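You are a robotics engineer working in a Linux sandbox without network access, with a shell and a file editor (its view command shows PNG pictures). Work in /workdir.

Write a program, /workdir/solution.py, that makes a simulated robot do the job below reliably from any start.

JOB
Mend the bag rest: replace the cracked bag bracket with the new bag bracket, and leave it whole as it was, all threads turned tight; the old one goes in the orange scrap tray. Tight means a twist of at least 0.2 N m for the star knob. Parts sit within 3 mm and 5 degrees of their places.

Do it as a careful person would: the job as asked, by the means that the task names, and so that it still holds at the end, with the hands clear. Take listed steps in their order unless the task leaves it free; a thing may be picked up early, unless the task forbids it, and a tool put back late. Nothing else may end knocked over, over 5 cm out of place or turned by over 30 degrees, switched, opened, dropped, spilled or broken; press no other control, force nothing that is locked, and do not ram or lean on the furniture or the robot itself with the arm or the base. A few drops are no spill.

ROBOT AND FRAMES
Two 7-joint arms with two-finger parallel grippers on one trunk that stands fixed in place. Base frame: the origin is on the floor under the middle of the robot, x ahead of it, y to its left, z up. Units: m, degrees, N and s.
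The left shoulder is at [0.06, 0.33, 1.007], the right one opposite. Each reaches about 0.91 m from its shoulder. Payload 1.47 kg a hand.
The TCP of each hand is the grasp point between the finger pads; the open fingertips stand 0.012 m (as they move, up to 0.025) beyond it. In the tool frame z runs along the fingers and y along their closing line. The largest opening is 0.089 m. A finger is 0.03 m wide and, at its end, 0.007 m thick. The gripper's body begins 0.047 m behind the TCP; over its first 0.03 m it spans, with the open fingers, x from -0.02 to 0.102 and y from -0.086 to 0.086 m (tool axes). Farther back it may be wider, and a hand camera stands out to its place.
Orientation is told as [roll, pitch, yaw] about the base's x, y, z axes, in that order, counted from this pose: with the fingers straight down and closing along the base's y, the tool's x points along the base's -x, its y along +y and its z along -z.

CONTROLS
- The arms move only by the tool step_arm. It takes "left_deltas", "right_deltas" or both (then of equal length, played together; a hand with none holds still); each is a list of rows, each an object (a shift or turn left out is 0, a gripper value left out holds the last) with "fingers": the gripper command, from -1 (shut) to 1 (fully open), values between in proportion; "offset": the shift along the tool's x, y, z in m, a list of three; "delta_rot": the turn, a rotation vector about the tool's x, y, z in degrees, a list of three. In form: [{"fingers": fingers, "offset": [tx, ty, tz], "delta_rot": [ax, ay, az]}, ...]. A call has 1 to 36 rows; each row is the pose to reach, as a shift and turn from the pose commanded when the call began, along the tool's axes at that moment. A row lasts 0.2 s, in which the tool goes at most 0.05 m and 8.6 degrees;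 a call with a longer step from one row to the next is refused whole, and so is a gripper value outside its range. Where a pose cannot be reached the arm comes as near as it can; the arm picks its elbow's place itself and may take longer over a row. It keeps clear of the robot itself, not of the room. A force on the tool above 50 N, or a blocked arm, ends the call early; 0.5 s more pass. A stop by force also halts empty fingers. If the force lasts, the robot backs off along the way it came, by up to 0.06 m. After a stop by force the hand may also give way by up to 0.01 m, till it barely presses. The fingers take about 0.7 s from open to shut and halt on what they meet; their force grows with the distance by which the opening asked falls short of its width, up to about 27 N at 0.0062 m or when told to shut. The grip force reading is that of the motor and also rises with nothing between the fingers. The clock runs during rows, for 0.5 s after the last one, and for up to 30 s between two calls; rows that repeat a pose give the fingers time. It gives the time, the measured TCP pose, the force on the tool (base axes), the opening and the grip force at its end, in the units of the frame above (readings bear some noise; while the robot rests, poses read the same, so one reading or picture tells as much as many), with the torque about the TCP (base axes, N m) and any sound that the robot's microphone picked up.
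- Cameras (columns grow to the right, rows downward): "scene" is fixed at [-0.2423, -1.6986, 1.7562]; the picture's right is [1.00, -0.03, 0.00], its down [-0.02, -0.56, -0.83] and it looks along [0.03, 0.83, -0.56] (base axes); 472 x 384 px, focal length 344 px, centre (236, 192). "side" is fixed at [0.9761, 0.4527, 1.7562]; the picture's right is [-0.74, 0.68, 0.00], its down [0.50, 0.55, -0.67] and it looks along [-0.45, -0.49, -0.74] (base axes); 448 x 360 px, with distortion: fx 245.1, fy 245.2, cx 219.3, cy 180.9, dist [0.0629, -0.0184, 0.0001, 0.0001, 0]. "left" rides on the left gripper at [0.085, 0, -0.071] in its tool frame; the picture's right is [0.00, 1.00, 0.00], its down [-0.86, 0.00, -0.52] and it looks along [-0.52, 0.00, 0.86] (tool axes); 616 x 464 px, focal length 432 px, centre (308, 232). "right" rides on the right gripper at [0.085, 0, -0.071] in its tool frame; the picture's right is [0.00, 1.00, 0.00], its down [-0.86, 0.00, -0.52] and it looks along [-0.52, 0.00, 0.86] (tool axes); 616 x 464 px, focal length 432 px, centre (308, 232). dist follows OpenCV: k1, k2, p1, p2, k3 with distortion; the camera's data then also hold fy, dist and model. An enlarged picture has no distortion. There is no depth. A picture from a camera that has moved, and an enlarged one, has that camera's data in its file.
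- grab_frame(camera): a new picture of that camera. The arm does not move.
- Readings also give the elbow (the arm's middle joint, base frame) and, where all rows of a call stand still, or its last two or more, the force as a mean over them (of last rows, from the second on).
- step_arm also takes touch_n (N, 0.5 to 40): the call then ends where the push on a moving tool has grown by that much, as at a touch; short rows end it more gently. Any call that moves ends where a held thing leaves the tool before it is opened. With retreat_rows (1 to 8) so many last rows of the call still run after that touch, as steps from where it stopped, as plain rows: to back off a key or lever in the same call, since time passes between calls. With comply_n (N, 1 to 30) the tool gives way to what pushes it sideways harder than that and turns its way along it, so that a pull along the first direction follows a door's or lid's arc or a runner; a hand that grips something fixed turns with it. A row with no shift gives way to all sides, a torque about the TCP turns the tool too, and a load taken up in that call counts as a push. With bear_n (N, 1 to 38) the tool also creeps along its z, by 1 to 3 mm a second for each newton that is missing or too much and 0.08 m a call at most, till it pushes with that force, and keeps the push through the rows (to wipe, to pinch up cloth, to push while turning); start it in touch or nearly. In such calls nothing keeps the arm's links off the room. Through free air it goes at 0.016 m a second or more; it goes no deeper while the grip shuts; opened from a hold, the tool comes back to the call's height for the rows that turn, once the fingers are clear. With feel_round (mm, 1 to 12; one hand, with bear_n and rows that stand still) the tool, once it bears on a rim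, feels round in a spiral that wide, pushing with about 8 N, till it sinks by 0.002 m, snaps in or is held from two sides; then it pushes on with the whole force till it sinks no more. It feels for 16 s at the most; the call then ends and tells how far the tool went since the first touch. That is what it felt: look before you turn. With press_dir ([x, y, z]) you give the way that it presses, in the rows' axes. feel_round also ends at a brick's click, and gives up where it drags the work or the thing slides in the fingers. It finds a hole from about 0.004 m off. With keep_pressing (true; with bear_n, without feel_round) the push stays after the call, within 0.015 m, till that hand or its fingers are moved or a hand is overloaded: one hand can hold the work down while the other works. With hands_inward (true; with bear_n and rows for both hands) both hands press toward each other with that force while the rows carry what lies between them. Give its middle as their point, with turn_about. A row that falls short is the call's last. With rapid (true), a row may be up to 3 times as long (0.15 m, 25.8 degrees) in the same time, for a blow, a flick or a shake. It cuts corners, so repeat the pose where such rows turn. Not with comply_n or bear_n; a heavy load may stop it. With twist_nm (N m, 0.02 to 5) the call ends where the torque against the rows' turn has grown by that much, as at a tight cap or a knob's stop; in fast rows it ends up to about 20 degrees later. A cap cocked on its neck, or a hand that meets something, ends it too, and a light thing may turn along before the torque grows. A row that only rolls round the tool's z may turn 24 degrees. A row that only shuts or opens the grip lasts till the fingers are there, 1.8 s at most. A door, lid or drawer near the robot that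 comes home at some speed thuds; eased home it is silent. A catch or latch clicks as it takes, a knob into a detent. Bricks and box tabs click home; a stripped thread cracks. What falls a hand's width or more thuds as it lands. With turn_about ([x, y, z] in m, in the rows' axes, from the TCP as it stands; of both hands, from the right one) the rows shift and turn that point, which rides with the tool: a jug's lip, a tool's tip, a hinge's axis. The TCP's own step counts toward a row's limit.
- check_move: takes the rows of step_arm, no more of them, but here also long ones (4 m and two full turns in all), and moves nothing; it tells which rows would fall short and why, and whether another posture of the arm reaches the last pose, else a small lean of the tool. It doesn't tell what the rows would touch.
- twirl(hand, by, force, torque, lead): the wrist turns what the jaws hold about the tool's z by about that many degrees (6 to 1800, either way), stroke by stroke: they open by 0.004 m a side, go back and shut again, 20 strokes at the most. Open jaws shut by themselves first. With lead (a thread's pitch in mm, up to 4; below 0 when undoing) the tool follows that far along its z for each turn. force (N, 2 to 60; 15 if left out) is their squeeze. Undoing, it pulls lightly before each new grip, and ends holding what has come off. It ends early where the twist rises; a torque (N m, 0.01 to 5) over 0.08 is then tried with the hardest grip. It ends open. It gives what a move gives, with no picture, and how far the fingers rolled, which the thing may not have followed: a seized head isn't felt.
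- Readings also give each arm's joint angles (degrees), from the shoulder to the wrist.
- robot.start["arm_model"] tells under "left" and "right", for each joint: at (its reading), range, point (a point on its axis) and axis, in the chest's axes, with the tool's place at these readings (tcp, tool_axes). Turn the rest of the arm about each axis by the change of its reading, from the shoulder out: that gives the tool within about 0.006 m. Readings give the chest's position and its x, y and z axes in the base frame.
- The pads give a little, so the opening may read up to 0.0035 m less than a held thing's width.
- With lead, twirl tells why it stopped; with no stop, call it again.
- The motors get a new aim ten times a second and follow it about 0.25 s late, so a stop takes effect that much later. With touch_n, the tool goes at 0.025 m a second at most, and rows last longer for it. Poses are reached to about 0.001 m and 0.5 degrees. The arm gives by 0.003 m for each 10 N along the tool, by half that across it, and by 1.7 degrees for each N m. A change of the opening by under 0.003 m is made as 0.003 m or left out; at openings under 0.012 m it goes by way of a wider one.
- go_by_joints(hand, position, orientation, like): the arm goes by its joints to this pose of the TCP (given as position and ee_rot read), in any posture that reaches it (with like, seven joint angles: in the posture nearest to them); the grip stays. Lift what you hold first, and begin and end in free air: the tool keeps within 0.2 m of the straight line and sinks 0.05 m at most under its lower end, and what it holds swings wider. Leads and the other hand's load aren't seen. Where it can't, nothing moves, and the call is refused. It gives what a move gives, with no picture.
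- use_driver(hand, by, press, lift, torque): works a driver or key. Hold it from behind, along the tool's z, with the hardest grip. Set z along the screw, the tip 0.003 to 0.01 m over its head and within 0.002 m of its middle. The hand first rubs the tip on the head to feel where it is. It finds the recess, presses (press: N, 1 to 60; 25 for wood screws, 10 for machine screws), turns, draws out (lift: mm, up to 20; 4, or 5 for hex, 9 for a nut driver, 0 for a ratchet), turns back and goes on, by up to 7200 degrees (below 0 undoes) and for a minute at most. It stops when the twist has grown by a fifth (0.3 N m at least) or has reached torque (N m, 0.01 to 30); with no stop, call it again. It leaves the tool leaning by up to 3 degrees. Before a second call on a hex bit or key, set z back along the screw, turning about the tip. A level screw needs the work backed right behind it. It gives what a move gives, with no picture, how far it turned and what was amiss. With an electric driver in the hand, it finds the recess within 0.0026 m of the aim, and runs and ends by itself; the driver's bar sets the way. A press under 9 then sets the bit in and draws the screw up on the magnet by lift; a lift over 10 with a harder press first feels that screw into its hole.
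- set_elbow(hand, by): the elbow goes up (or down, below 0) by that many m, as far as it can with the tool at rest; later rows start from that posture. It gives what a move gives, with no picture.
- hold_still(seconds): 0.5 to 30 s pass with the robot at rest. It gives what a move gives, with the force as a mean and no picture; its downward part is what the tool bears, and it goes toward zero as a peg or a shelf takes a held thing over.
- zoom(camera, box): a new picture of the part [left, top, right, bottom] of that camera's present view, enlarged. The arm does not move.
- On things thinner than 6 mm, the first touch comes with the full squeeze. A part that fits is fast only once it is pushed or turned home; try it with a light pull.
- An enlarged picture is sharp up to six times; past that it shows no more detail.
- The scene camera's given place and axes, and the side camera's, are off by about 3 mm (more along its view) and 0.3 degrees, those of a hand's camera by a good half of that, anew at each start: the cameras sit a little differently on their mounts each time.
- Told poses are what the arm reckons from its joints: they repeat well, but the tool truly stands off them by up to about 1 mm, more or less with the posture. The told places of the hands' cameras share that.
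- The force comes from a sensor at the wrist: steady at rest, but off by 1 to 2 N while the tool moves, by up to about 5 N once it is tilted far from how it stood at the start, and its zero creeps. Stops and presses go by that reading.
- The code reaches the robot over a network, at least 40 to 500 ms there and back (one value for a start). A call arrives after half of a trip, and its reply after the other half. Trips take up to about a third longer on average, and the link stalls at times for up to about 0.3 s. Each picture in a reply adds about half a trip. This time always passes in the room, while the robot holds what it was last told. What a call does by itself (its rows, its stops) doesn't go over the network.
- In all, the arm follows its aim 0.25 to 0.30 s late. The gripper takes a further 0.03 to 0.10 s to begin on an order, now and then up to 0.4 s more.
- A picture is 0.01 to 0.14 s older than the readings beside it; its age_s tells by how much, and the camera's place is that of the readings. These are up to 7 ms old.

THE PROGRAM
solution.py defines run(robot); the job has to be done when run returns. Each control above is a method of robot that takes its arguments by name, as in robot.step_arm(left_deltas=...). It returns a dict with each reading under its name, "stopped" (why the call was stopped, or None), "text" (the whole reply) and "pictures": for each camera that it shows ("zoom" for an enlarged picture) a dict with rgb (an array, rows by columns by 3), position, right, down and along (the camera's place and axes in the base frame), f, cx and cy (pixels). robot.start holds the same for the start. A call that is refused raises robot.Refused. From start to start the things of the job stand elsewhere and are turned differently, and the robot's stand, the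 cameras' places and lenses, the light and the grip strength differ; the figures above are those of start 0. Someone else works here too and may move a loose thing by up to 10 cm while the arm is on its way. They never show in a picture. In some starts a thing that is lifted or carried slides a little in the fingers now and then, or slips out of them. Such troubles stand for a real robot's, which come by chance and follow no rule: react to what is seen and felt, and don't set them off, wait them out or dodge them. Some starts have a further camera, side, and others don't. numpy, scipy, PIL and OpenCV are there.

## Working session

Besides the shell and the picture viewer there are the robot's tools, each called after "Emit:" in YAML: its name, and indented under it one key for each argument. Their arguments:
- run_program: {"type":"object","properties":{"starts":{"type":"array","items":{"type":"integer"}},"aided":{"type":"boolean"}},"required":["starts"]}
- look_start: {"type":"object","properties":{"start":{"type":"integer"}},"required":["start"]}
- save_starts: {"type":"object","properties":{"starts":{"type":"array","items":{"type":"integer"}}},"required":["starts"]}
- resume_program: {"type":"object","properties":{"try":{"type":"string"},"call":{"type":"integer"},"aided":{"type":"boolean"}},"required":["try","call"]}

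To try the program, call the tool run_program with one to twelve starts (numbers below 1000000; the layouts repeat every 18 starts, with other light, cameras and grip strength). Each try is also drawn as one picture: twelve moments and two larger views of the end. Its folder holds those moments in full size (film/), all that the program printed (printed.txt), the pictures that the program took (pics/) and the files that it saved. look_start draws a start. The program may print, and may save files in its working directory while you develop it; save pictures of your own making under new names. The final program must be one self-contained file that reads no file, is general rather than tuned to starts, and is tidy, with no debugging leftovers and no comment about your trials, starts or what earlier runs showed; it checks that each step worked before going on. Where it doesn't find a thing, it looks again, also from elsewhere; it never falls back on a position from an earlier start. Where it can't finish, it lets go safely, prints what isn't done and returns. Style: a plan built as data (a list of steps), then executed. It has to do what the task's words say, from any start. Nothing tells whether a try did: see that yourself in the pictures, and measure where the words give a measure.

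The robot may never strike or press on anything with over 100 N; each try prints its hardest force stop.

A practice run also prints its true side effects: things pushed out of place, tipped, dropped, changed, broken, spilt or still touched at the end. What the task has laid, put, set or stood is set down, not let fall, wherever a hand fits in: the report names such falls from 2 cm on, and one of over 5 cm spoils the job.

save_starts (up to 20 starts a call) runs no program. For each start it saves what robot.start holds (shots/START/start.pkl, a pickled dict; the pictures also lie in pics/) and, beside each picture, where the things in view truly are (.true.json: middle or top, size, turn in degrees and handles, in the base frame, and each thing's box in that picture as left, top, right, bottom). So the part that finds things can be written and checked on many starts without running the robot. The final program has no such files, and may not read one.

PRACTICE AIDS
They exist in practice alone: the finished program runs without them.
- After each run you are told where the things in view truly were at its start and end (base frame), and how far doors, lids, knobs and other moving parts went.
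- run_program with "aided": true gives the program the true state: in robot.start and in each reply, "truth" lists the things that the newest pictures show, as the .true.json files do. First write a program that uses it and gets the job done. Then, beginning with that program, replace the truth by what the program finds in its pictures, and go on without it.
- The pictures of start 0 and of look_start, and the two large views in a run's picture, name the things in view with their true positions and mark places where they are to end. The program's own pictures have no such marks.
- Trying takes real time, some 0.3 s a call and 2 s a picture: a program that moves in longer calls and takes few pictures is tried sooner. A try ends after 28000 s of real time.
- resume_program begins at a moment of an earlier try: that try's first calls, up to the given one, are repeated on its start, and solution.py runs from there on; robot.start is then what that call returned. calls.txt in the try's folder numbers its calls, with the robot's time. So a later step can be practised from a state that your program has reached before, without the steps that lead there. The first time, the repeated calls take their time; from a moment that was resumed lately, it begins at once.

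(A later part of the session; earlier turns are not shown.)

View /tmp/m.png

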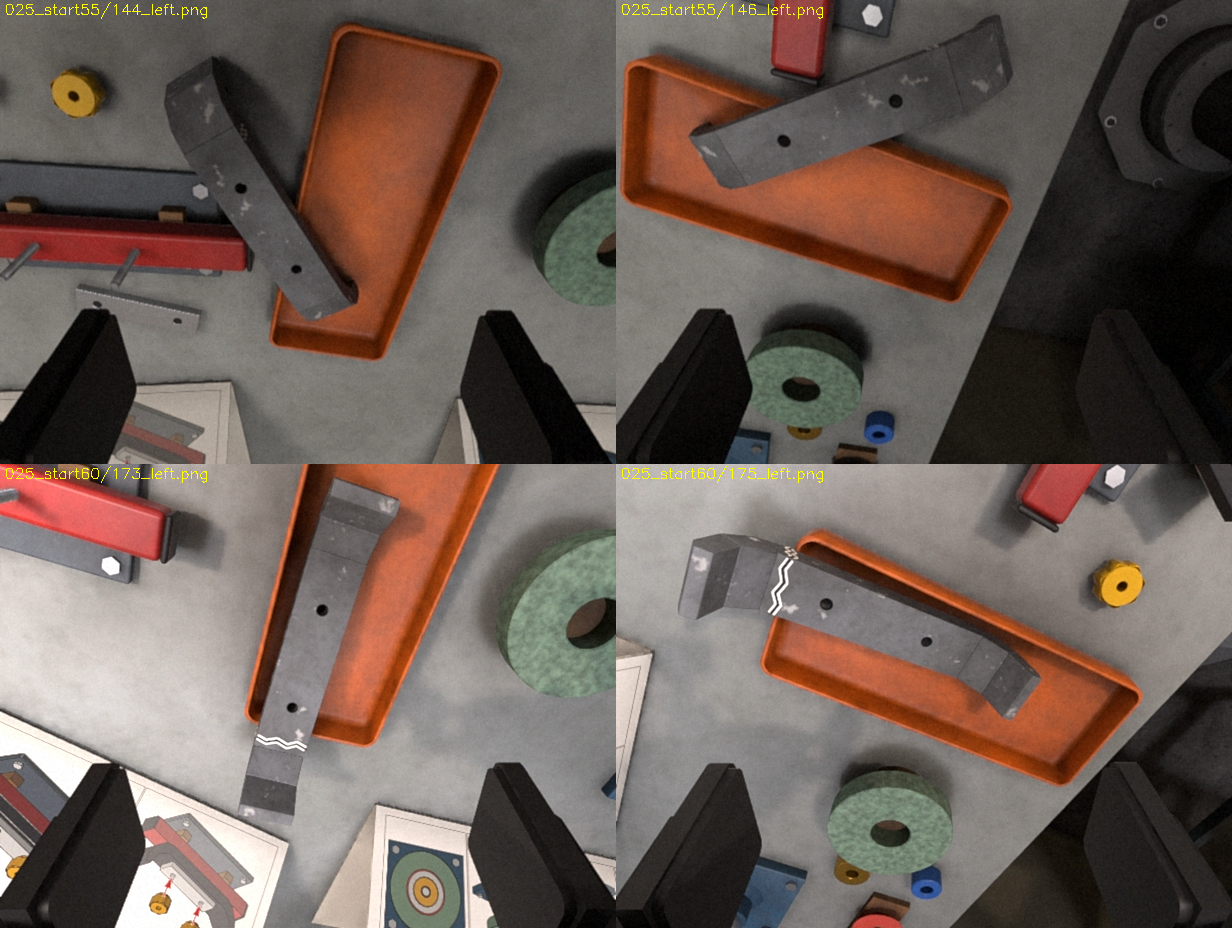

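```bash
cd /workdir && ls && wc -l src/*.py && cat src/a_head.py src/b_parts.py
```

```text
build.sh
clean.py
dev
mont.py
pics
runs
shots
solution.py
src
start0
tab.py
  117 src/a_head.py
  168 src/b_parts.py
  264 src/c_vision.py
  162 src/d_hand.py
  111 src/e_bench.py
  697 src/f_job.py
 1519 total
"""Mend the bag rest: swap the cracked bag bracket for the new one.

The job is the list PLAN at the end of this file. Each step looks for its part with a hand
camera, moves it, and checks the result by sight, grip width, height or torque. A step that
goes wrong is begun again from what the cameras show. Units: m, degrees, N.
"""
import itertools
from dataclasses import dataclass

import cv2
import numpy as np
from scipy import ndimage
from scipy.optimize import least_squares
from scipy.spatial.transform import Rotation

# The bag rest. Heights are above the bench.
STUD_PITCH = 0.068
STUD_TOP = 0.080
BRACKET_SEAT, PLATE_SEAT, KNOB_SEAT = 0.042, 0.058, 0.066
THREAD_LEAD, THREAD_LENGTH = 0.001, 0.006
TIGHT, TIGHT_AIM = 0.2, 0.3
TRAY_FLOOR = 0.004

# The robot.
SHOULDER = (0.06, 0.33, 1.007)
ARM_LENGTH, WRIST_BACK, WRIST_ASIDE = 0.649, 0.247, 0.076
ROLL_RANGE = (27.0, 337.0)      # the tool's yaw, counted from the arm's own bearing
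ELBOW_UP = (20, -10, -10, 115, 0, 78)   # the first six joints, with the hand drawn in
FULL_OPEN = 0.089
FINGER_HALF = 0.015
FINGER_ROOM = 0.010             # left on each side of a part as the fingers come down round it
SIDE_GIVE = 0.00015             # m for each N across the tool
MAX_LEAN = 55                   # of the tool, to stand a toppled part up again
STILL = (0, 0, 0)

# Places for the hands, with y counted toward each hand's own side.
HOME = (0.42, 0.35, 1.05)
LOOKOUTS = ((0.545, 0.17, 1.11), (0.62, 0.24, 1.07), (0.46, 0.17, 1.13), (0.55, 0.36, 1.11))
TRIES, STROKES = 5, 12


class Mishap(Exception):
    """Something did not go as planned; the step may be tried again."""


# ---------------------------------------------------------------- frames

def frame(position=(0, 0, 0), yaw=0.0, pitch=0.0, roll=0.0):
    """A 4 x 4 pose from a position and turns about the x, y and z axes, in that order."""
    pose = np.eye(4)
    pose[:3, :3] = Rotation.from_euler("xyz", [roll, pitch, yaw], degrees=True).as_matrix()
    pose[:3, 3] = position
    return pose


FINGERS_DOWN = np.diag([-1.0, 1.0, -1.0, 1.0])
inverse = np.linalg.inv


def raised(pose, height):
    return frame((0, 0, height)) @ pose


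def placed(pose, points):
    """Points of a part's own frame in the frame that its pose is given in."""
    return np.asarray(points, float) @ pose[:3, :3].T + pose[:3, 3]


def nudged(pose, changes):
    """The pose after each change: a shift and a rotation vector in its own axes."""
    changes = np.atleast_2d(changes)
    steps = np.tile(np.eye(4), (len(changes), 1, 1))
    steps[:, :3, 3] = changes[:, :3]
    steps[:, :3, :3] = Rotation.from_rotvec(changes[:, 3:], degrees=True).as_matrix()
    return pose @ steps


def change(start, end):
    """The shift and the rotation vector, in a pose's own axes, that lead to another pose."""
    step = inverse(start) @ end
    return np.append(step[:3, 3], Rotation.from_matrix(step[:3, :3]).as_rotvec(degrees=True))


def heading(pose):
    return np.degrees(np.arctan2(pose[1, 0], pose[0, 0]))


def angles(tool):
    """A tool pose's roll, pitch and yaw, as the robot tells them."""
    return Rotation.from_matrix((tool @ FINGERS_DOWN)[:3, :3]).as_euler("xyz", degrees=True)


def tilt(pose):
    return np.degrees(np.arccos(np.clip(pose[2, 2], -1, 1)))


def apart(one, other):
    return np.linalg.norm(one[:3, 3] - other[:3, 3])


def wrapped(angle, period=360.0):
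    return (angle + period / 2) % period - period / 2


def grid(*axes):
    return np.stack(np.meshgrid(*axes, indexing="ij"), -1).reshape(-1, len(axes))


def span(low, high, step):
    return np.linspace(low, high, max(2, int(np.ceil((high - low) / step)) + 1))


def ring(radius, height, count):
    angles = np.arange(count) * 2 * np.pi / count
    return np.stack([radius * np.cos(angles), radius * np.sin(angles), np.full(count, height)], 1)


# ---------------------------------------------------------------- shapes

class Edges:
    """A part's edges as short segments, each with its two faces' normals and a weight."""

    def __init__(self, channel):
        self.channel = channel
        self.ends, self.normals = np.zeros((0, 2, 3)), np.zeros((0, 2, 3))
        self.outline, self.inner = np.zeros(0), np.zeros(0)

    def add(self, start, end, normals, outline, inner, step=1.0):
        """An edge weighs `outline` where one of its faces is seen and `inner` where both are."""
        count = max(1, round(np.linalg.norm(np.subtract(end, start)) / step))
        points = np.linspace(start, end, count + 1)
        self.ends = np.concatenate([self.ends, np.stack([points[:-1], points[1:]], 1)])
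        self.normals = np.concatenate([self.normals, np.tile(normals, (count, 1, 1))])
        self.outline = np.append(self.outline, np.full(count, outline))
        self.inner = np.append(self.inner, np.full(count, inner))

    def add_hole(self, centre, radius, facing=1, count=8):
        rim = centre + ring(radius * (1 + 3.3 / count ** 2), 0, count)
        for start, end in zip(rim, np.roll(rim, -1, 0)):
            self.add(start, end, [(0, 0, facing)] * 2, 1, 1)


class Prism:
    """A part with one side profile all across its width. Its origin is the middle of its foot."""

    turns, sure_match = (0, 180), 0.42

    def __init__(self, half_profile, width, step=1.0, channel="grey", inner=0.5, holes=False):
        half = np.array(half_profile, float)
        profile = np.concatenate([half, half[::-1] * (-1, 1)])
        self.length, self.width, self.height = 2 * half[:, 0].max(), width, half[:, 1].max()
        self.middle_height = half[-1, 1]
        following = np.roll(profile, -1, 0)
        run = following - profile
        normals = np.stack([run[:, 1], 0 * run[:, 0], -run[:, 0]], 1)
        self.edges, points = Edges(channel), []
        for k, ((x0, z0), (x1, z1)) in enumerate(zip(profile, following)):
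            for y in (-width / 2, width / 2):
                self.edges.add((x0, y, z0), (x1, y, z1), [normals[k], (0, y, 0)], 1, inner, step)
            self.edges.add((x0, -width / 2, z0), (x0, width / 2, z0),
                           [normals[k - 1], normals[k]], 1.5, inner, step)
            for share, y in grid(span(0, 1, 0.004 / np.hypot(*run[k])), span(-width / 2, width / 2, 0.004)):
                points.append((x0 + share * (x1 - x0), y, z0 + share * (z1 - z0)))
        self.points = np.array(points)
        for x in (-STUD_PITCH / 2, STUD_PITCH / 2) if holes else ():
            self.edges.add_hole((x, 0, self.middle_height), 0.0039)
            self.edges.add_hole((x, 0, 0), 0.0039, -1)


class Knob:
    """The star knob: a round body with seven ribs and a hole through its middle."""

    turns, sure_match = tuple(range(0, 360, 30)), 0.55
    width, length, height, middle_height, ribs = 0.026, 0.026, 0.018, 0.018, 7

    def __init__(self):
        self.hull = np.concatenate([ring(0.0115, 0, 21), ring(0.0132, self.height, 21)] + [
            placed(frame(yaw=aside), ring(radius - 0.00005 * abs(aside), height, self.ribs))
            for aside in (-6, 0, 6) for radius, height in ((0.0141, 0.004), (0.0147, 0.0167))])
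        self.points = np.concatenate([ring(r, z, 16) for r in (0, 0.005, 0.0095, 0.014) for z in (0, self.height)])
        self.hole, self.foot, self.edges = Edges("gold"), Edges("grey"), Edges("gold")
        self.foot.add_hole((0, 0, 0), 0.010, -1, count=24)
        self.hole.add_hole((0, 0, self.height), 0.003, count=12)
        self.edges.add_hole((0, 0, self.height), 0.003)
        self.edges.add_hole((0, 0, 0), 0.003, -1)
        profile = np.array([(0, 0, 0), (0.0102, 0, 0), (0.0139, 0, 0.004), (0.0145, 0, 0.0167),
                            (0.0127, 0, self.height), (0, 0, self.height)])
        normals = np.cross((0, 1, 0), np.diff(profile, axis=0))
        for yaw, k in itertools.product(range(0, 360, 24), range(1, 5)):
            left, middle, right = (frame(yaw=yaw + aside) for aside in (-12, 0, 12))
            self.edges.add(placed(left, profile[k]), placed(right, profile[k]),
                           placed(middle, normals[k - 1:k + 1]), 1, k in (1, 4))
            if k < 3:
                self.edges.add(*placed(middle, profile[k:k + 2]),
                               [placed(left, normals[k]), placed(right, normals[k])], 1, 0, 0.006)


BRACKET = Prism([(0.068, 0), (0.098, 0.0135), (0.104, 0.047), (0.095, 0.050), (0.0905, 0.0255),
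                 (0.068, 0.016)], 0.036, 0.018, holes=True)
PLATE = Prism([(0.052, 0), (0.052, 0.008)], 0.024, 0.012, holes=True)
TRAY = Prism([(0.123, 0), (0.125, 0.030)], 0.100, 0.025, "orange", inner=1)
TRAY.points[(abs(TRAY.points[:, :2]) < (0.121, 0.047)).all(1), 2] = TRAY_FLOOR
REST_BAR = Prism([(0.113, 0), (0.113, BRACKET_SEAT)], 0.034)
REST_FOOT = Prism([(0.078, 0), (0.078, 0.011)], 0.096)
KNOB = Knob()


def middle(part, pose):
    return placed(pose, (0, 0, part.middle_height / 2))


def turned_over(part, pose):
    return pose @ frame((0, 0, part.height), roll=180)


def covers(part, pose, points):
    """Which points lie over or under a part."""
    return (abs(placed(inverse(pose), points)[..., :2]) < (part.length / 2, part.width / 2)).all(-1)


def fingertip(width):
    """How far the fingertips stand beyond the TCP at an opening."""
    return np.interp(width, (0, 0.026, 0.045, 0.06, FULL_OPEN), (0.0258, 0.0264, 0.0252, 0.0225, 0.0137))


def hand_points(width):
    """Points on the underside of the hand, in the tool frame."""
    half, across = width / 2, (-FINGER_HALF, 0, FINGER_HALF)
    finger = [(x, side * (half + y), z) for x in across for side in (-1, 1) for y, z in (
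        (0, fingertip(width)), (0.007, fingertip(width)), (0.017, 0.008), (0.028, -0.02),
        (0.04, -0.035), (0.05, -0.047))]
    return np.concatenate([
        finger,
        grid(span(-0.028, 0.028, 0.014), span(-0.052, 0.052, 0.014), [-0.047]),
        grid(span(0.042, 0.11, 0.014), span(-0.02, 0.02, 0.014), [-0.06]),
        grid((-0.06, -0.044), span(-0.03, 0.03, 0.015), [-0.082]),
        ring(0.055, -0.13, 16)])


def grip_pose(part, pitch=0, offset=0.0, lean=0):
    """The tool's pose in a part's frame: pitched and shifted along the part, leaning across it."""
    slope = np.radians(pitch)
    height = (0.22 * part.middle_height + fingertip(part.width) * np.cos(slope)
              + FINGER_HALF * abs(np.sin(slope)))
    lift = (part.width / 2 + FINGER_ROOM + 0.005) * abs(np.sin(np.radians(lean)))
    return frame((0, 0, lift), roll=lean) @ frame((offset, 0, height), pitch=pitch) @ FINGERS_DOWN


def level_grips(part, may_lean):
    """Grips for a part that stands upright: (cost, the tool's pose in the part's frame)."""
    for turn, pitch, shift, lean in itertools.product(
            part.turns, (0, 10, -10, 20, 30), (0, 0.07, -0.07, 0.14, -0.14, 0.22, -0.22)[:1 if part is KNOB else None],
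            (0, 4, -4, 7, -7, 10, -10) if may_lean else (0,)):
        yield (abs(pitch) / 14 + 15 * abs(shift) + abs(lean) / 2,
               frame(yaw=turn) @ grip_pose(part, pitch, shift * part.length, lean))


def askew_grips(part, pose):
    """Grips for a part that lies any way: (cost, the tool's pose in the part's frame)."""
    if part is KNOB:
        ways = grid(range(0, 360, 15), [0], range(-15, 165, 15), [0])
    else:
        ways = grid(part.turns, (0, 90, 180, 270), range(-45, 60, 15), np.arange(-2, 3) * 0.1 * part.length)
    for yaw, roll, pitch, offset in ways:
        side = frame((offset, 0, part.middle_height / 2), yaw, 0, roll) @ frame(pitch=pitch)
        slope = tilt(pose @ side)
        if slope < 48:
            grip = side @ FINGERS_DOWN
            reach = fingertip(gripped_width(part, inverse(grip))) + FINGER_HALF * np.sin(np.radians(slope)) / 2
            for cost, depth in ((0, 0.003), (0.4, -0.001)):
                yield cost + slope / 25 + 15 * abs(offset) + abs(pitch) / 50, grip @ frame((0, 0, depth - reach))


def gripped_width(part, held):
    """The opening of the fingers on a part that has a pose in the tool frame."""
    return part.middle_height if abs(held[1, 2]) > 0.7 else part.width


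def slant(part, held, lean):
    """The pose nearest to upright in which a held part can meet the ground, the tool leaning no more than so far."""
    along = held[2, :3] * (part is KNOB, 1, 1) + (0, 1e-6, 0)
    axis = np.cross(along, (0, 0, -1))
    excess = max(0, np.degrees(np.arctan2(np.linalg.norm(axis), -along[2])) - lean)
    pose = nudged(np.eye(4), [0, 0, 0, *(excess * axis / np.linalg.norm(axis))])[0]
    return frame(-middle(part, pose) * (1, 1, 0) - (0, 0, placed(pose, part.points)[:, 2].min())) @ pose
```

```bash
cd /workdir && cat src/c_vision.py
```

```text
# ---------------------------------------------------------------- seeing

class View:
    """One picture of a hand camera, with the places that the hand itself hides."""

    def __init__(self, picture, tool, width, camera_error):
        self.raw = np.asarray(picture["rgb"], np.uint8)
        self.focal, self.centre = picture["f"], np.array([picture["cx"], picture["cy"]])
        self.told = np.eye(4)
        self.told[:3] = np.column_stack([picture[k] for k in ("right", "down", "along", "position")])
        self.camera = self.told
        self.clear = np.ones(self.raw.shape[:2], np.uint8)
        self.clear[:3], self.clear[-3:], self.clear[:, :3], self.clear[:, -3:] = 0, 0, 0, 0
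        for side in (-1, 1):
            finger = [(x, side * (width / 2 + y), fingertip(width) - back) for x in (-0.0155, 0.0155)
                      for y, back in ((-0.001, 0), (0.009, 0), (0.016, 0.017), (0.03, 0.05), (-0.001, 0.06))]
            self.hide(placed(tool, finger))
        self.correct(camera_error)

    def hide(self, points):
        self.clear &= 1 - self.silhouette(points)
        self.cache = {}

    def hide_part(self, part, pose):
        for x in span(-part.length / 2, part.length / 2, 0.01):
            points = placed(pose, part.points[abs(part.points[:, 0] - x) < 0.012] * (1, 1.1, 1))
            points = points[(points - self.camera[:3, 3]) @ self.camera[:3, 2] > 0.01]
            if len(points):
                self.hide(points)

    def correct(self, camera_error):
        self.camera = nudged(self.told, camera_error)[0]

    def project(self, points):
        local = (points - self.camera[:3, 3]) @ self.camera[:3, :3]
        return self.centre + self.focal * local[..., :2] / np.maximum(local[..., 2:], 1e-3)

    def cast(self, pixels, height):
        """Where the rays through pixels meet a level plane."""
        slopes = (np.asarray(pixels, float) - self.centre) / self.focal
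        rays = slopes @ self.camera[:3, :2].T + self.camera[:3, 2]
        return self.camera[:3, 3] + rays * (height - self.camera[2, 3]) / np.minimum(rays[..., 2:], -1e-3)

    def scale(self, point):
        """Pixels to the metre at a point."""
        return self.focal / max((point - self.camera[:3, 3]) @ self.camera[:3, 2], 0.02)

    def silhouette(self, points):
        mask = np.zeros(self.raw.shape[:2], np.uint8)
        corners = np.clip(self.project(points), -5000, 5000).round().astype(np.int32)
        return cv2.fillConvexPoly(mask, cv2.convexHull(corners), 1)

    def under(self, mask, points):
        """The mask's values where points show in the picture; 0 outside it."""
        u, v = np.moveaxis(self.project(points).round().astype(int), -1, 0)
        inside = (u >= 0) & (u < mask.shape[1]) & (v >= 0) & (v < mask.shape[0])
        return mask[v * inside, u * inside] * inside

    def channel(self, name):
        """The picture as one number a pixel: brightness, or how yellow or orange it is."""
        if name not in self.cache:
            rgb = cv2.GaussianBlur(self.raw.astype(np.float32), (0, 0), 0.7)
            spread = (rgb.max(2) - rgb.min(2)) / (rgb.max(2) + 1)
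            neutral = rgb[(spread < 0.35) & (rgb.max(2) > 50) & (rgb.max(2) < 240)]
            if len(neutral) > 1000:
                cast = np.median(neutral / neutral.mean(1, keepdims=True), 0)
                rgb = rgb / cast
            red, green, blue = np.moveaxis(rgb, 2, 0)
            hue = (green - blue) / np.maximum(red - blue, 1)
            vivid = np.clip(((red - blue) / (red + blue + 12) - 0.2) / 0.2, 0, 1)
            self.cache.update(
                grey=np.log(rgb.mean(2) + 8), spread=(rgb.max(2) - rgb.min(2)) / (rgb.max(2) + 10),
                gold=np.log(np.maximum(red - blue, 0) + 8),
                yellow=vivid * np.clip((0.29 - abs(hue - 0.74)) / 0.08, 0, 1),
                orange=vivid * np.clip((0.22 - abs(hue - 0.33)) / 0.08, 0, 1))
        return self.cache[name]

    def steps(self, name, blur):
        """The channel's gradient, scaled to the height of a step, and where it can be trusted."""
        key = name, round(blur, 1)
        if key not in self.cache:
            smooth = cv2.GaussianBlur(self.channel(name), (0, 0), blur)
            dv, du = np.gradient(smooth * 2.5 * blur)
            trusted = cv2.distanceTransform(self.clear, cv2.DIST_L2, 3) > blur
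            self.cache[key] = np.dstack([du, dv, trusted]).astype(np.float32)
        return self.cache[key]


def edge_sums(view, edges, poses, blur, samples):
    """For each pose: the weight of the edges that the picture bears out, that it could, and of all."""
    turns, places = poses[:, :3, :3], poses[:, :3, 3]
    ends = edges.ends.reshape(-1, 3) @ turns.transpose(0, 2, 1) + places[:, None]
    ends = view.project(ends).astype(np.float32).reshape(len(poses), -1, 2, 2)
    run = ends[:, :, 1] - ends[:, :, 0]
    steps = view.steps(edges.channel, max(1.0, blur * view.scale(places.mean(0))))
    found = sum(cv2.remap(steps, ends[:, :, 0] + np.float32((k + 0.5) / samples) * run, None,
                          cv2.INTER_LINEAR) for k in range(samples)) / samples
    length = np.linalg.norm(run, axis=2) + 1e-6
    across = abs(found[..., 0] * run[..., 1] - found[..., 1] * run[..., 0]) / length
    along = abs(found[..., 0] * run[..., 0] + found[..., 1] * run[..., 1]) / length
    contrast = np.maximum(across - along, 0)
    eye = np.einsum("kji,kj->ki", turns, view.camera[:3, 3] - places)
    facing = eye @ edges.normals.reshape(-1, 3).T > (edges.normals * edges.ends[:, :1]).sum(2).ravel()
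    faces = facing.reshape(len(poses), -1, 2).sum(2)
    weight = (faces == 1) * edges.outline + (faces == 2) * edges.inner
    seen = weight * found[..., 2] ** 2
    return np.array([seen * contrast / (contrast + 0.15), seen, weight]).sum(2)


def edge_match(views, edges, poses, blur, samples=5):
    """For each pose: how well the edges lie on those of the pictures, and the share in view."""
    found, seen, weight = sum(edge_sums(view, edges, poses, blur, samples) for view in views)
    return found / (seen + 1e-6), seen / (weight + 1e-6)


def merit(match, share):
    """A match counts for more, the more of the part it rests on."""
    return 0.2 + (match - 0.2) * np.sqrt(share)


def fit_edges(views, edges, pose, spread):
    """Refine a pose within the given spread. Returns it with its match and its share in view."""
    random, spread = np.random.default_rng(0), np.array(spread, float)
    best, scatter = np.zeros(6), np.eye(6)
    for share in (1, 0.5, 0.25, 0.12, 0.06):
        for _ in range(4):
            units = random.multivariate_normal(best, scatter, 200)
            units[0] = best
            worth = merit(*edge_match(views, edges, nudged(pose, units * spread), 0.4 * share * spread[:3].max()))
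            elite = units[np.argsort(0.002 * (units ** 2 @ (spread > 0)) - worth)[:25]]
            steps, best = elite - best, elite[:8].mean(0)
            scatter = 0.3 * scatter + steps.T @ steps / len(steps) + np.eye(6) * (0.04 * share) ** 2
    pose = nudged(pose, best * spread)
    match, share = edge_match(views, edges, pose, 0.0004)
    return pose[0], match[0], share[0]


def search_yaws(part):
    return np.arange(0, 180, 24 * part.width / part.length)


def search_edges(views, part, poses, spread, count):
    """The best of many rough poses of a part, refined, best first."""
    worth = np.concatenate([merit(*edge_match(views, part.edges, poses[k:k + 2000], part.width / 12, 1))
                            for k in range(0, len(poses), 2000)] + [[]])
    fits, places = [], poses @ (0, 0, part.middle_height / 2, 1)
    while len(fits) < count and worth.max(initial=0) > 0:
        best = worth.argmax()
        alike = poses[:, :3, 2] @ poses[best, :3, 2] > 0.7
        worth[alike & (np.linalg.norm(places - places[best], axis=1) < 0.42 * part.width)] = 0
        fits.append(fit_edges(views, part.edges, poses[best], spread))
    return sorted(fits, key=lambda fit: -merit(*fit[1:]))


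def shows_crack(view, pose):
    """Whether a bracket has a crack, a thin pale line across one end of its top; None if unsure."""
    lines = []
    for end in (-1, 1):
        points = placed(pose, grid(end * span(0.048, 0.066, 0.0004), span(-0.012, 0.012, 0.002), [0.016]))
        if view.under(view.clear, points).mean() > 0.9:
            grey = view.under(view.channel("grey"), points).reshape(-1, len(span(-0.012, 0.012, 0.002)))
            lines.append(np.median(ndimage.white_tophat(grey, (15, 1)).max(0)))
    if lines and max(lines) > 0.6:
        return True
    return False if len(lines) == 2 and max(lines) < 0.12 else None


def yellow_blobs(view):
    """The outlines of the yellow patches."""
    mask = cv2.morphologyEx((view.channel("yellow") > 0.5).astype(np.uint8), cv2.MORPH_OPEN, np.ones((3, 3)))
    mask = cv2.morphologyEx(mask, cv2.MORPH_CLOSE, np.ones((5, 5)))
    outlines = cv2.findContours(mask, cv2.RETR_EXTERNAL, cv2.CHAIN_APPROX_NONE)[0]
    return [outline[:, 0] for outline in outlines if cv2.contourArea(outline) > 120]


def patch_middle(outline):
    return (outline.min(0) + outline.max(0)) / 2


def fit_outline(view, outline, place):
    """Fit an upright knob near a place to a patch's outline. Returns its pose and the misfit in metres."""
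    directions = ring(1, 0, 36)[:, :2].T
    reach = (outline @ directions).max(0) + 0.3

    def misfit(units, rib):
        pose = frame(place + (0.01 * units[0], 0.01 * units[1], 0), rib + 10 * units[2])
        model = (view.project(placed(pose, KNOB.hull)) @ directions).max(0)
        return np.append((model - reach) / (0.0004 * view.scale(place)), units * (1, 1, 0.01))

    fits = [least_squares(misfit, np.zeros(3), args=(rib,), loss="soft_l1", max_nfev=15)
            for rib in np.arange(3) * 120 / KNOB.ribs]
    best = min(fits, key=lambda fit: fit.cost)
    return frame(place + best.x * (0.01, 0.01, 0)), 0.0004 * np.sqrt(np.mean(best.fun[:-3] ** 2))


def upright_knobs(view, height):
    """The poses of the knobs that stand with their feet at a height."""
    knobs = []
    for outline in yellow_blobs(view):
        place = view.cast(patch_middle(outline), height + 0.011) - (0, 0, 0.011)
        pose, misfit = fit_outline(view, outline, place)
        if misfit < 0.0012:
            pose, match, _ = fit_edges([view], KNOB.hole, pose, (0.0008, 0.0008, 0, 0, 0, 0))
            if match > 0.4:
                knobs.append(pose)
    return knobs


def right_way_up(views, pose):
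    """A knob on end or that knob turned over, as the pictures show its narrow foot or not."""
    both = np.array([pose, turned_over(KNOB, pose)])
    found, seen, _ = sum(edge_sums(view, KNOB.foot, both, 0.0004, 5) for view in views)
    return both[np.argmax(found - 0.2 * seen)]


def patch_size(view, outline, place):
    return np.sqrt(cv2.contourArea(cv2.convexHull(outline))) / view.scale(place)


def knob_patches(view, height):
    """The places of the yellow patches that could be knobs lying any way up at a height."""
    places = [(outline, view.cast(patch_middle(outline), height + 0.011)) for outline in yellow_blobs(view)]
    return [place for outline, place in places
            if view.under(view.clear, place) and 0.018 < patch_size(view, outline, place) < 0.032]


def sight_rest(view):
    """The rest's frame on the bench, from the nearest pair of knobs a stud pitch apart."""
    eye, found = view.camera[:3, 3], []
    for pair in itertools.combinations(yellow_blobs(view), 2):
        rays = view.cast([patch_middle(outline) for outline in pair], eye[2] - 1) - eye
        middles = eye + rays * STUD_PITCH / np.linalg.norm(rays[0] - rays[1])
        if all(0.022 < patch_size(view, *patch) < 0.032 for patch in zip(pair, middles)):
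            dx, dy, _ = middles[1] - middles[0]
            foot = middles.mean(0) - (0, 0, KNOB_SEAT + 0.011)
            found.append(frame(foot, np.degrees(np.arctan2(dy, dx)) % 180))
    return max(found, key=lambda pose: pose[2, 3], default=None)


def bare_bench(view, rest):
    """Which pixels show the bare bench top: smooth, grey, and reaching to before the rest."""
    grey, steps = view.channel("grey"), view.steps("grey", 1.5)
    smooth = (np.hypot(steps[..., 0], steps[..., 1]) < 0.07) & (view.channel("spread") < 0.14)
    smooth &= view.clear > 0
    level = np.percentile(grey[smooth], 70) if smooth.any() else np.inf
    labels, _ = ndimage.label(ndimage.binary_opening(smooth & (grey > level - 0.75), iterations=2))
    bench = np.zeros_like(smooth)
    for label in np.flatnonzero(np.bincount(labels.ravel())[1:] > 600) + 1:
        patch = labels == label
        nearest = view.cast(np.argwhere(patch)[::20, ::-1], rest[2, 3])[:, 0].min()
        if nearest < rest[0, 3] + 0.08 and np.percentile(grey[patch], 80) > level - 0.3:
            bench |= patch
    return ndimage.binary_closing(bench, iterations=2)


def may_show(view, part, rest):
    """Which pixels could belong to a part."""
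    if part in (KNOB, TRAY):
        return view.channel("yellow" if part is KNOB else "orange") > 0.5
    if part is PLATE:
        return view.clear > 0
    return ndimage.binary_dilation(~bare_bench(view, rest), iterations=3) & (view.clear > 0)
```

```bash
cd /workdir && cat src/d_hand.py src/e_bench.py
```

```text
# ---------------------------------------------------------------- one arm

class Hand:
    """One arm with its gripper and camera. Poses are those of the TCP in the base frame."""

    def __init__(self, robot, side):
        self.robot, self.side = robot, side
        self.sign = 1 if side == "left" else -1
        self.shoulder = np.array(SHOULDER) * (1, self.sign, 1)
        self.home = self.upright(np.multiply(HOME, (1, self.sign, 1)), 30)
        self.camera_error = np.zeros(6)
        self.rest = None                    # the rest's frame, as this arm has measured it
        self.load, self.held = None, None   # the thing in the fingers and its pose in the tool frame
        self.read(robot.start)
        self.aim = self.pose                # the pose last commanded, from which rows count

    def read(self, reply):
        roll, pitch, yaw = reply[f"{self.side}_ee_rot"]
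        self.pose = frame(reply[f"{self.side}_position"], yaw, pitch, roll) @ FINGERS_DOWN
        self.force = np.array(reply[f"{self.side}_ft_force"])
        self.twist = reply[f"{self.side}_torque"][2]
        self.width = reply[f"{self.side}_gripper_width"]
        self.joints = reply[f"{self.side}_joint angles"]
        return reply.get("stopped")

    def view(self, picture):
        return View(picture, self.pose, self.width, self.camera_error)

    def look(self):
        return self.view(self.robot.grab_frame(camera=self.side)["pictures"][self.side])

    def look_past_load(self):
        view = self.look()
        if self.load is not None:
            view.hide_part(self.load.part, self.pose @ self.held)
        return view

    # Reach

    def bearing(self, position):
        return np.degrees(np.arctan2(position[1] - self.shoulder[1], position[0] - self.shoulder[0]))

    def upright(self, position, roll):
        """The pose with the fingers straight down and the wrist at a point of its range."""
        return frame(position, self.bearing(position) + self.sign * roll) @ FINGERS_DOWN

    def roll_at(self, pose):
        return wrapped(self.sign * (heading(pose @ FINGERS_DOWN) - self.bearing(pose[:3, 3])) - 170) + 170

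    def slack(self, pose):
        """How much farther the arm could stretch at a pose."""
        out, axis = pose[:3, 3] - self.shoulder, pose[:3, 2]
        along = out @ axis
        return ARM_LENGTH - np.hypot(along - WRIST_BACK, np.sqrt(out @ out - along ** 2) - WRIST_ASIDE)

    def within_reach(self, pose, slack=0.004):
        """The pose, drawn level toward the shoulder as far as is needed."""
        for _ in range(3):
            inward = (self.shoulder - pose[:3, 3]) * (1, 1, 0)
            pose = frame(inward / np.linalg.norm(inward) * max(0, slack - self.slack(pose))) @ pose
        return pose

    def way(self, start, goal, step):
        """Poses on the straight way to a goal, with the wrist staying inside its range."""
        def coordinates(pose):
            roll, pitch, _ = angles(pose)
            return np.array([*pose[:3, 3], self.bearing(pose[:3, 3]) + self.sign * self.roll_at(pose), pitch, roll])

        first, last = coordinates(start), coordinates(goal)
        count = max(1, int(np.ceil(max(apart(start, goal) / step, np.linalg.norm((last - first)[3:]) / 7.2))))
        return [frame(c[:3], *c[3:]) @ FINGERS_DOWN for c in np.linspace(first, last, count + 1)[1:]]

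    # Moves

    def play(self, rows, **options):
        """Play rows of (offset, turn, opening). Returns why they ended early, if they did."""
        deltas = []
        for offset, turn, width in rows:
            deltas.append({"offset": [float(v) for v in offset], "delta_rot": [float(v) for v in turn]})
            if width is not None:
                deltas[-1]["fingers"] = float(np.clip(2 * width / FULL_OPEN - 1, -1, 1))
        stopped = self.read(self.robot.step_arm(**{f"{self.side}_deltas": deltas}, **options))
        self.aim = nudged(self.aim, [*rows[-1][0], *rows[-1][1]])[0]
        if stopped or "bear_n" in options or apart(self.aim, self.pose) > 0.004:
            self.aim = self.pose
        elif np.linalg.norm(self.force[:2]) < 1.5:
            self.aim = nudged(self.aim, 0.25 * change(self.aim, self.pose))[0]
        if self.load is not None and stopped:
            self.read(self.robot.hold_still(seconds=0.5))
        if self.load is not None and not self.grips(self.load.part, self.held):
            thing, self.load = self.load, None
            thing.pose, thing.fitted, thing.lost = self.pose @ self.held, False, True
            raise Mishap(f"the {thing.name} left the fingers")
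        return stopped

    def follow(self, poses, width=None, **options):
        """Go through poses. With a touch asked for, returns whether one ended the way."""
        while poses:
            rows = []
            for pose in poses[:36]:
                rows.append((*np.split(change(self.aim, pose), 2), None if self.load else width))
                if np.linalg.norm(rows[-1][1]) > 165:
                    break
            stopped = self.play(rows, **options)
            if stopped and options:
                return True
            if stopped or apart(self.pose, poses[len(rows) - 1]) > 0.008:
                raise Mishap(f"the {self.side} hand did not arrive ({stopped or 'out of reach'})")
            poses = poses[len(rows):]
        return False

    def move(self, goal, step=0.025, width=None):
        self.follow(self.way(self.aim, goal, step), width)

    def raise_elbow(self):
        """Keep the elbow on top and the shoulder facing forward, far from its joints' ends."""
        if self.joints[1] < -10 or abs(self.joints[2]) > (60 if self.load else 40):
            self.read(self.robot.set_elbow(hand=self.side, by=0.3))
        if abs(self.joints[2]) > 90 and self.pose[2, 3] > self.shoulder[2]:
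            self.read(self.robot.go_by_joints(
                hand=self.side, position=self.aim[:3, 3].tolist(), orientation=angles(self.aim).tolist(),
                like=[*ELBOW_UP, float(self.roll_at(self.aim) - 180)]))

    def settle(self, goal):
        """Go to a pose near by and take out what is left of the error."""
        for _ in range(3):
            if apart(self.pose, goal) > 0.0006 or self.pose[:3, 0] @ goal[:3, 0] < 0.9999:
                self.move(goal, 0.012)

    def feel(self, goal, step=0.002, force=3):
        """Go slowly to a pose. Returns whether a touch ended the way."""
        return self.follow(self.way(self.aim, goal, step), touch_n=force)

    def open_to(self, width):
        self.load = None
        self.play([(STILL, STILL, width)])

    def grips(self, part, held=FINGERS_DOWN):
        return -0.004 < self.width - gripped_width(part, held) < 0.003

    def roll(self, angle, rise=0.0, width=None, start=None, **options):
        """Set the fingers, go to a start point, then turn the upright tool anticlockwise."""
        shift = np.zeros(3) if start is None else placed(inverse(self.aim), start)
        rows = [] if width is None else [(STILL, STILL, width)]
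        rows += [] if start is None else [(shift, STILL, None)]
        rows += [(shift - (0, 0, rise * share), (0, 0, -angle * share), None)
                 for share in span(0, 1, 23.9 / max(abs(angle), 1))[1:]]
        return self.play(rows, **options)

    def feel_for_holes(self, radius):
        """Bear straight down on the load and feel round till it sinks."""
        down = self.pose[:3, :3].T @ (0, 0, -1)
        self.play([(STILL, STILL, None)] * 2, bear_n=6, feel_round=radius, press_dir=[float(v) for v in down])

    def tool_for(self, pose):
        """The tool's pose that brings the load to a pose."""
        return pose @ inverse(self.held)

    def load_height(self):
        return (self.pose @ self.held)[2, 3]


# ---------------------------------------------------------------- the bench

@dataclass(eq=False)
class Thing:
    name: str
    part: object
    seat: np.ndarray = None     # its place in the rest's frame
    pose: np.ndarray = None     # where it was last known to be
    fitted: bool = False        # it is on the studs
    askew: bool = False         # it lies neither on the studs nor upright on the bench
    hemmed: bool = False        # the fingers found no room beside it
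    cracked: bool = False
    undone: float = 0.0         # how far a knob on its stud stands above its seat
    lost: bool = False          # it has to be looked for


class Bench:
    """A map of how high things stand on the bench round the rest."""

    CELL, UNSEEN = 0.005, 0.16

    def __init__(self, rest, things, views):
        self.rest, self.things, self.top = rest, things, rest[2, 3]
        self.corner = rest[:2, 3] - (0.4, 0.65)
        self.cells = self.corner + self.CELL * np.moveaxis(np.indices((150, 260)) + 0.5, 0, -1)
        studs = [ring(0.003, STUD_TOP, 4) + (x, 0, 0) for x in (-STUD_PITCH / 2, STUD_PITCH / 2)]
        self.fixed = [placed(rest, points) for points in (REST_FOOT.points, REST_BAR.points, *studs)]
        known = self.fixed + [placed(thing.pose, thing.part.points) for thing in things]
        levels = np.arange(0, self.UNSEEN, 0.01)
        empty = np.zeros((*self.cells.shape[:2], len(levels) + 1), bool)
        empty[..., -1], fronts = True, []
        for view in views:
            bare = bare_bench(view, rest)
            if bare.any():
                fronts.append(np.percentile(view.cast(np.argwhere(bare)[::10, ::-1], self.top)[:, 0], 0.2))
            explained = np.max([view.silhouette(points) for points in known], 0)
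            passed = bare | (cv2.dilate(explained, np.ones((15, 15))) & view.clear).astype(bool)
            for k, level in enumerate(levels):
                points = np.dstack([self.cells, np.full(self.cells.shape[:2], self.top + level)])
                empty[..., k] |= view.under(passed, points) > 0
        if not fronts:
            raise Mishap("no bare bench is to be seen")
        self.front = min(fronts)
        self.ground = ndimage.grey_opening(0.01 * empty.argmax(2), 2)
        self.ground[self.cells[..., 0] < self.front + 0.015] = 0

    def index(self, points):
        index = np.clip((points[..., :2] - self.corner) // self.CELL, 0, np.subtract(self.ground.shape, 1))
        return tuple(np.moveaxis(index.astype(int), -1, 0))

    def heights(self, *without, grow=0.0, clutter=True, studs=True):
        """The height of what stands on each cell, with all things grown sideways a little."""
        heights = self.ground * clutter
        things = [placed(t.pose, t.part.points) for t in self.things if t not in without]
        for points in things + self.fixed[:None if studs else 2]:
            np.maximum.at(heights, self.index(points), points[:, 2] - self.top)
        return ndimage.maximum_filter(heights, 2 * round(grow / self.CELL) + 1)

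    def clearance(self, heights, points):
        return (points[:, 2] - self.top - heights[self.index(points)]).min()

    def lift(self, thing, pose):
        """How far a thing has to rise from a pose to be clear of what is round it."""
        heights = self.heights(thing, grow=0.005, clutter=False)
        return max(0.015, 0.006 - self.clearance(heights, placed(pose, thing.part.points)))

    def resting_poses(self, part, places, heights):
        """How a part would lie with its middle over some places, with any side up and turned any way."""
        poses = []
        for roll, yaw in itertools.product((0, 90) if part is PLATE else (0, 90, 180, 270), search_yaws(part)):
            side = frame(roll=roll) @ frame((0, 0, -part.middle_height / 2))
            slopes = np.array([frame(yaw=yaw, pitch=sign * pitch)
                               for pitch in (0, 5, 10, 15, 21, 28, 38) for sign in (1, -1)])[1:]
            points = placed(side, part.edges.ends[::2, 0]) * (1, 0.5, 1) @ slopes[:, :3, :3].transpose(0, 2, 1)
            lifts = (heights[self.index(places[:, None, None] + points)] - points[..., 2]).max(2)
            lying = slopes[lifts.argmin(1)]
            lying[:, :3, 3] = places + np.outer(lifts.min(1), (0, 0, 1))
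            poses.append(lying @ side)
        return np.concatenate(poses)

    def room(self, thing):
        """How far each cell is from the bench's edge and from all things but one."""
        free = (self.heights(thing) < 0.002) & (self.cells[..., 0] > self.front + 0.015)
        return ndimage.distance_transform_edt(free) * self.CELL

    def way_out(self, thing):
        """The short slide along the bench that leaves the most room round a thing."""
        room, outline = self.room(thing), placed(thing.pose, thing.part.points)
        shifts = np.concatenate([ring(length, 0, 24) for length in (0, 0.015, 0.03, 0.045)])
        gaps = np.array([room[self.index(outline + share * shifts[:, None])] for share in (0.5, 1)])
        worth = np.minimum(gaps, 0.025).mean((0, 2)) + np.minimum(gaps[1].min(1), 0.025)
        return shifts[np.argmax(worth - 0.05 * np.linalg.norm(shifts, axis=1))]

    def free_spots(self, thing, hand):
        """Poses for a thing on the bare bench that a hand reaches well, the best first."""
        part = thing.part
        room = self.room(thing) - part.width / 2
        places, ranked, spots = self.cells[::2, ::2].reshape(-1, 2), [], []
        for yaw in range(0, 180, 30) if part.length > part.width else (0,):
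            middle_line = np.outer(np.linspace(-0.5, 0.5, 9) * (part.length - part.width), frame(yaw=yaw)[:2, 0])
            gaps = room[self.index(places[:, None] + middle_line)].min(1)
            costs = (np.linalg.norm(places - self.rest[:2, 3], axis=1) + 10 * np.maximum(0, 0.038 - gaps)
                     + np.maximum(0, self.front + 0.09 - places[:, 0]))
            ranked += [(costs[k], tuple(places[k]), yaw) for k in np.flatnonzero(gaps > 0.02)]
        for _, place, yaw in sorted(ranked):
            if len(spots) < 20 and all(np.hypot(*np.subtract(place, p)) > 0.035 for p, y in spots if y == yaw):
                if hand.slack(frame((*place, self.top + 0.1)) @ FINGERS_DOWN) > 0.025:
                    spots.append((place, yaw))
        return [frame((*place, self.top), yaw) for place, yaw in spots]
```

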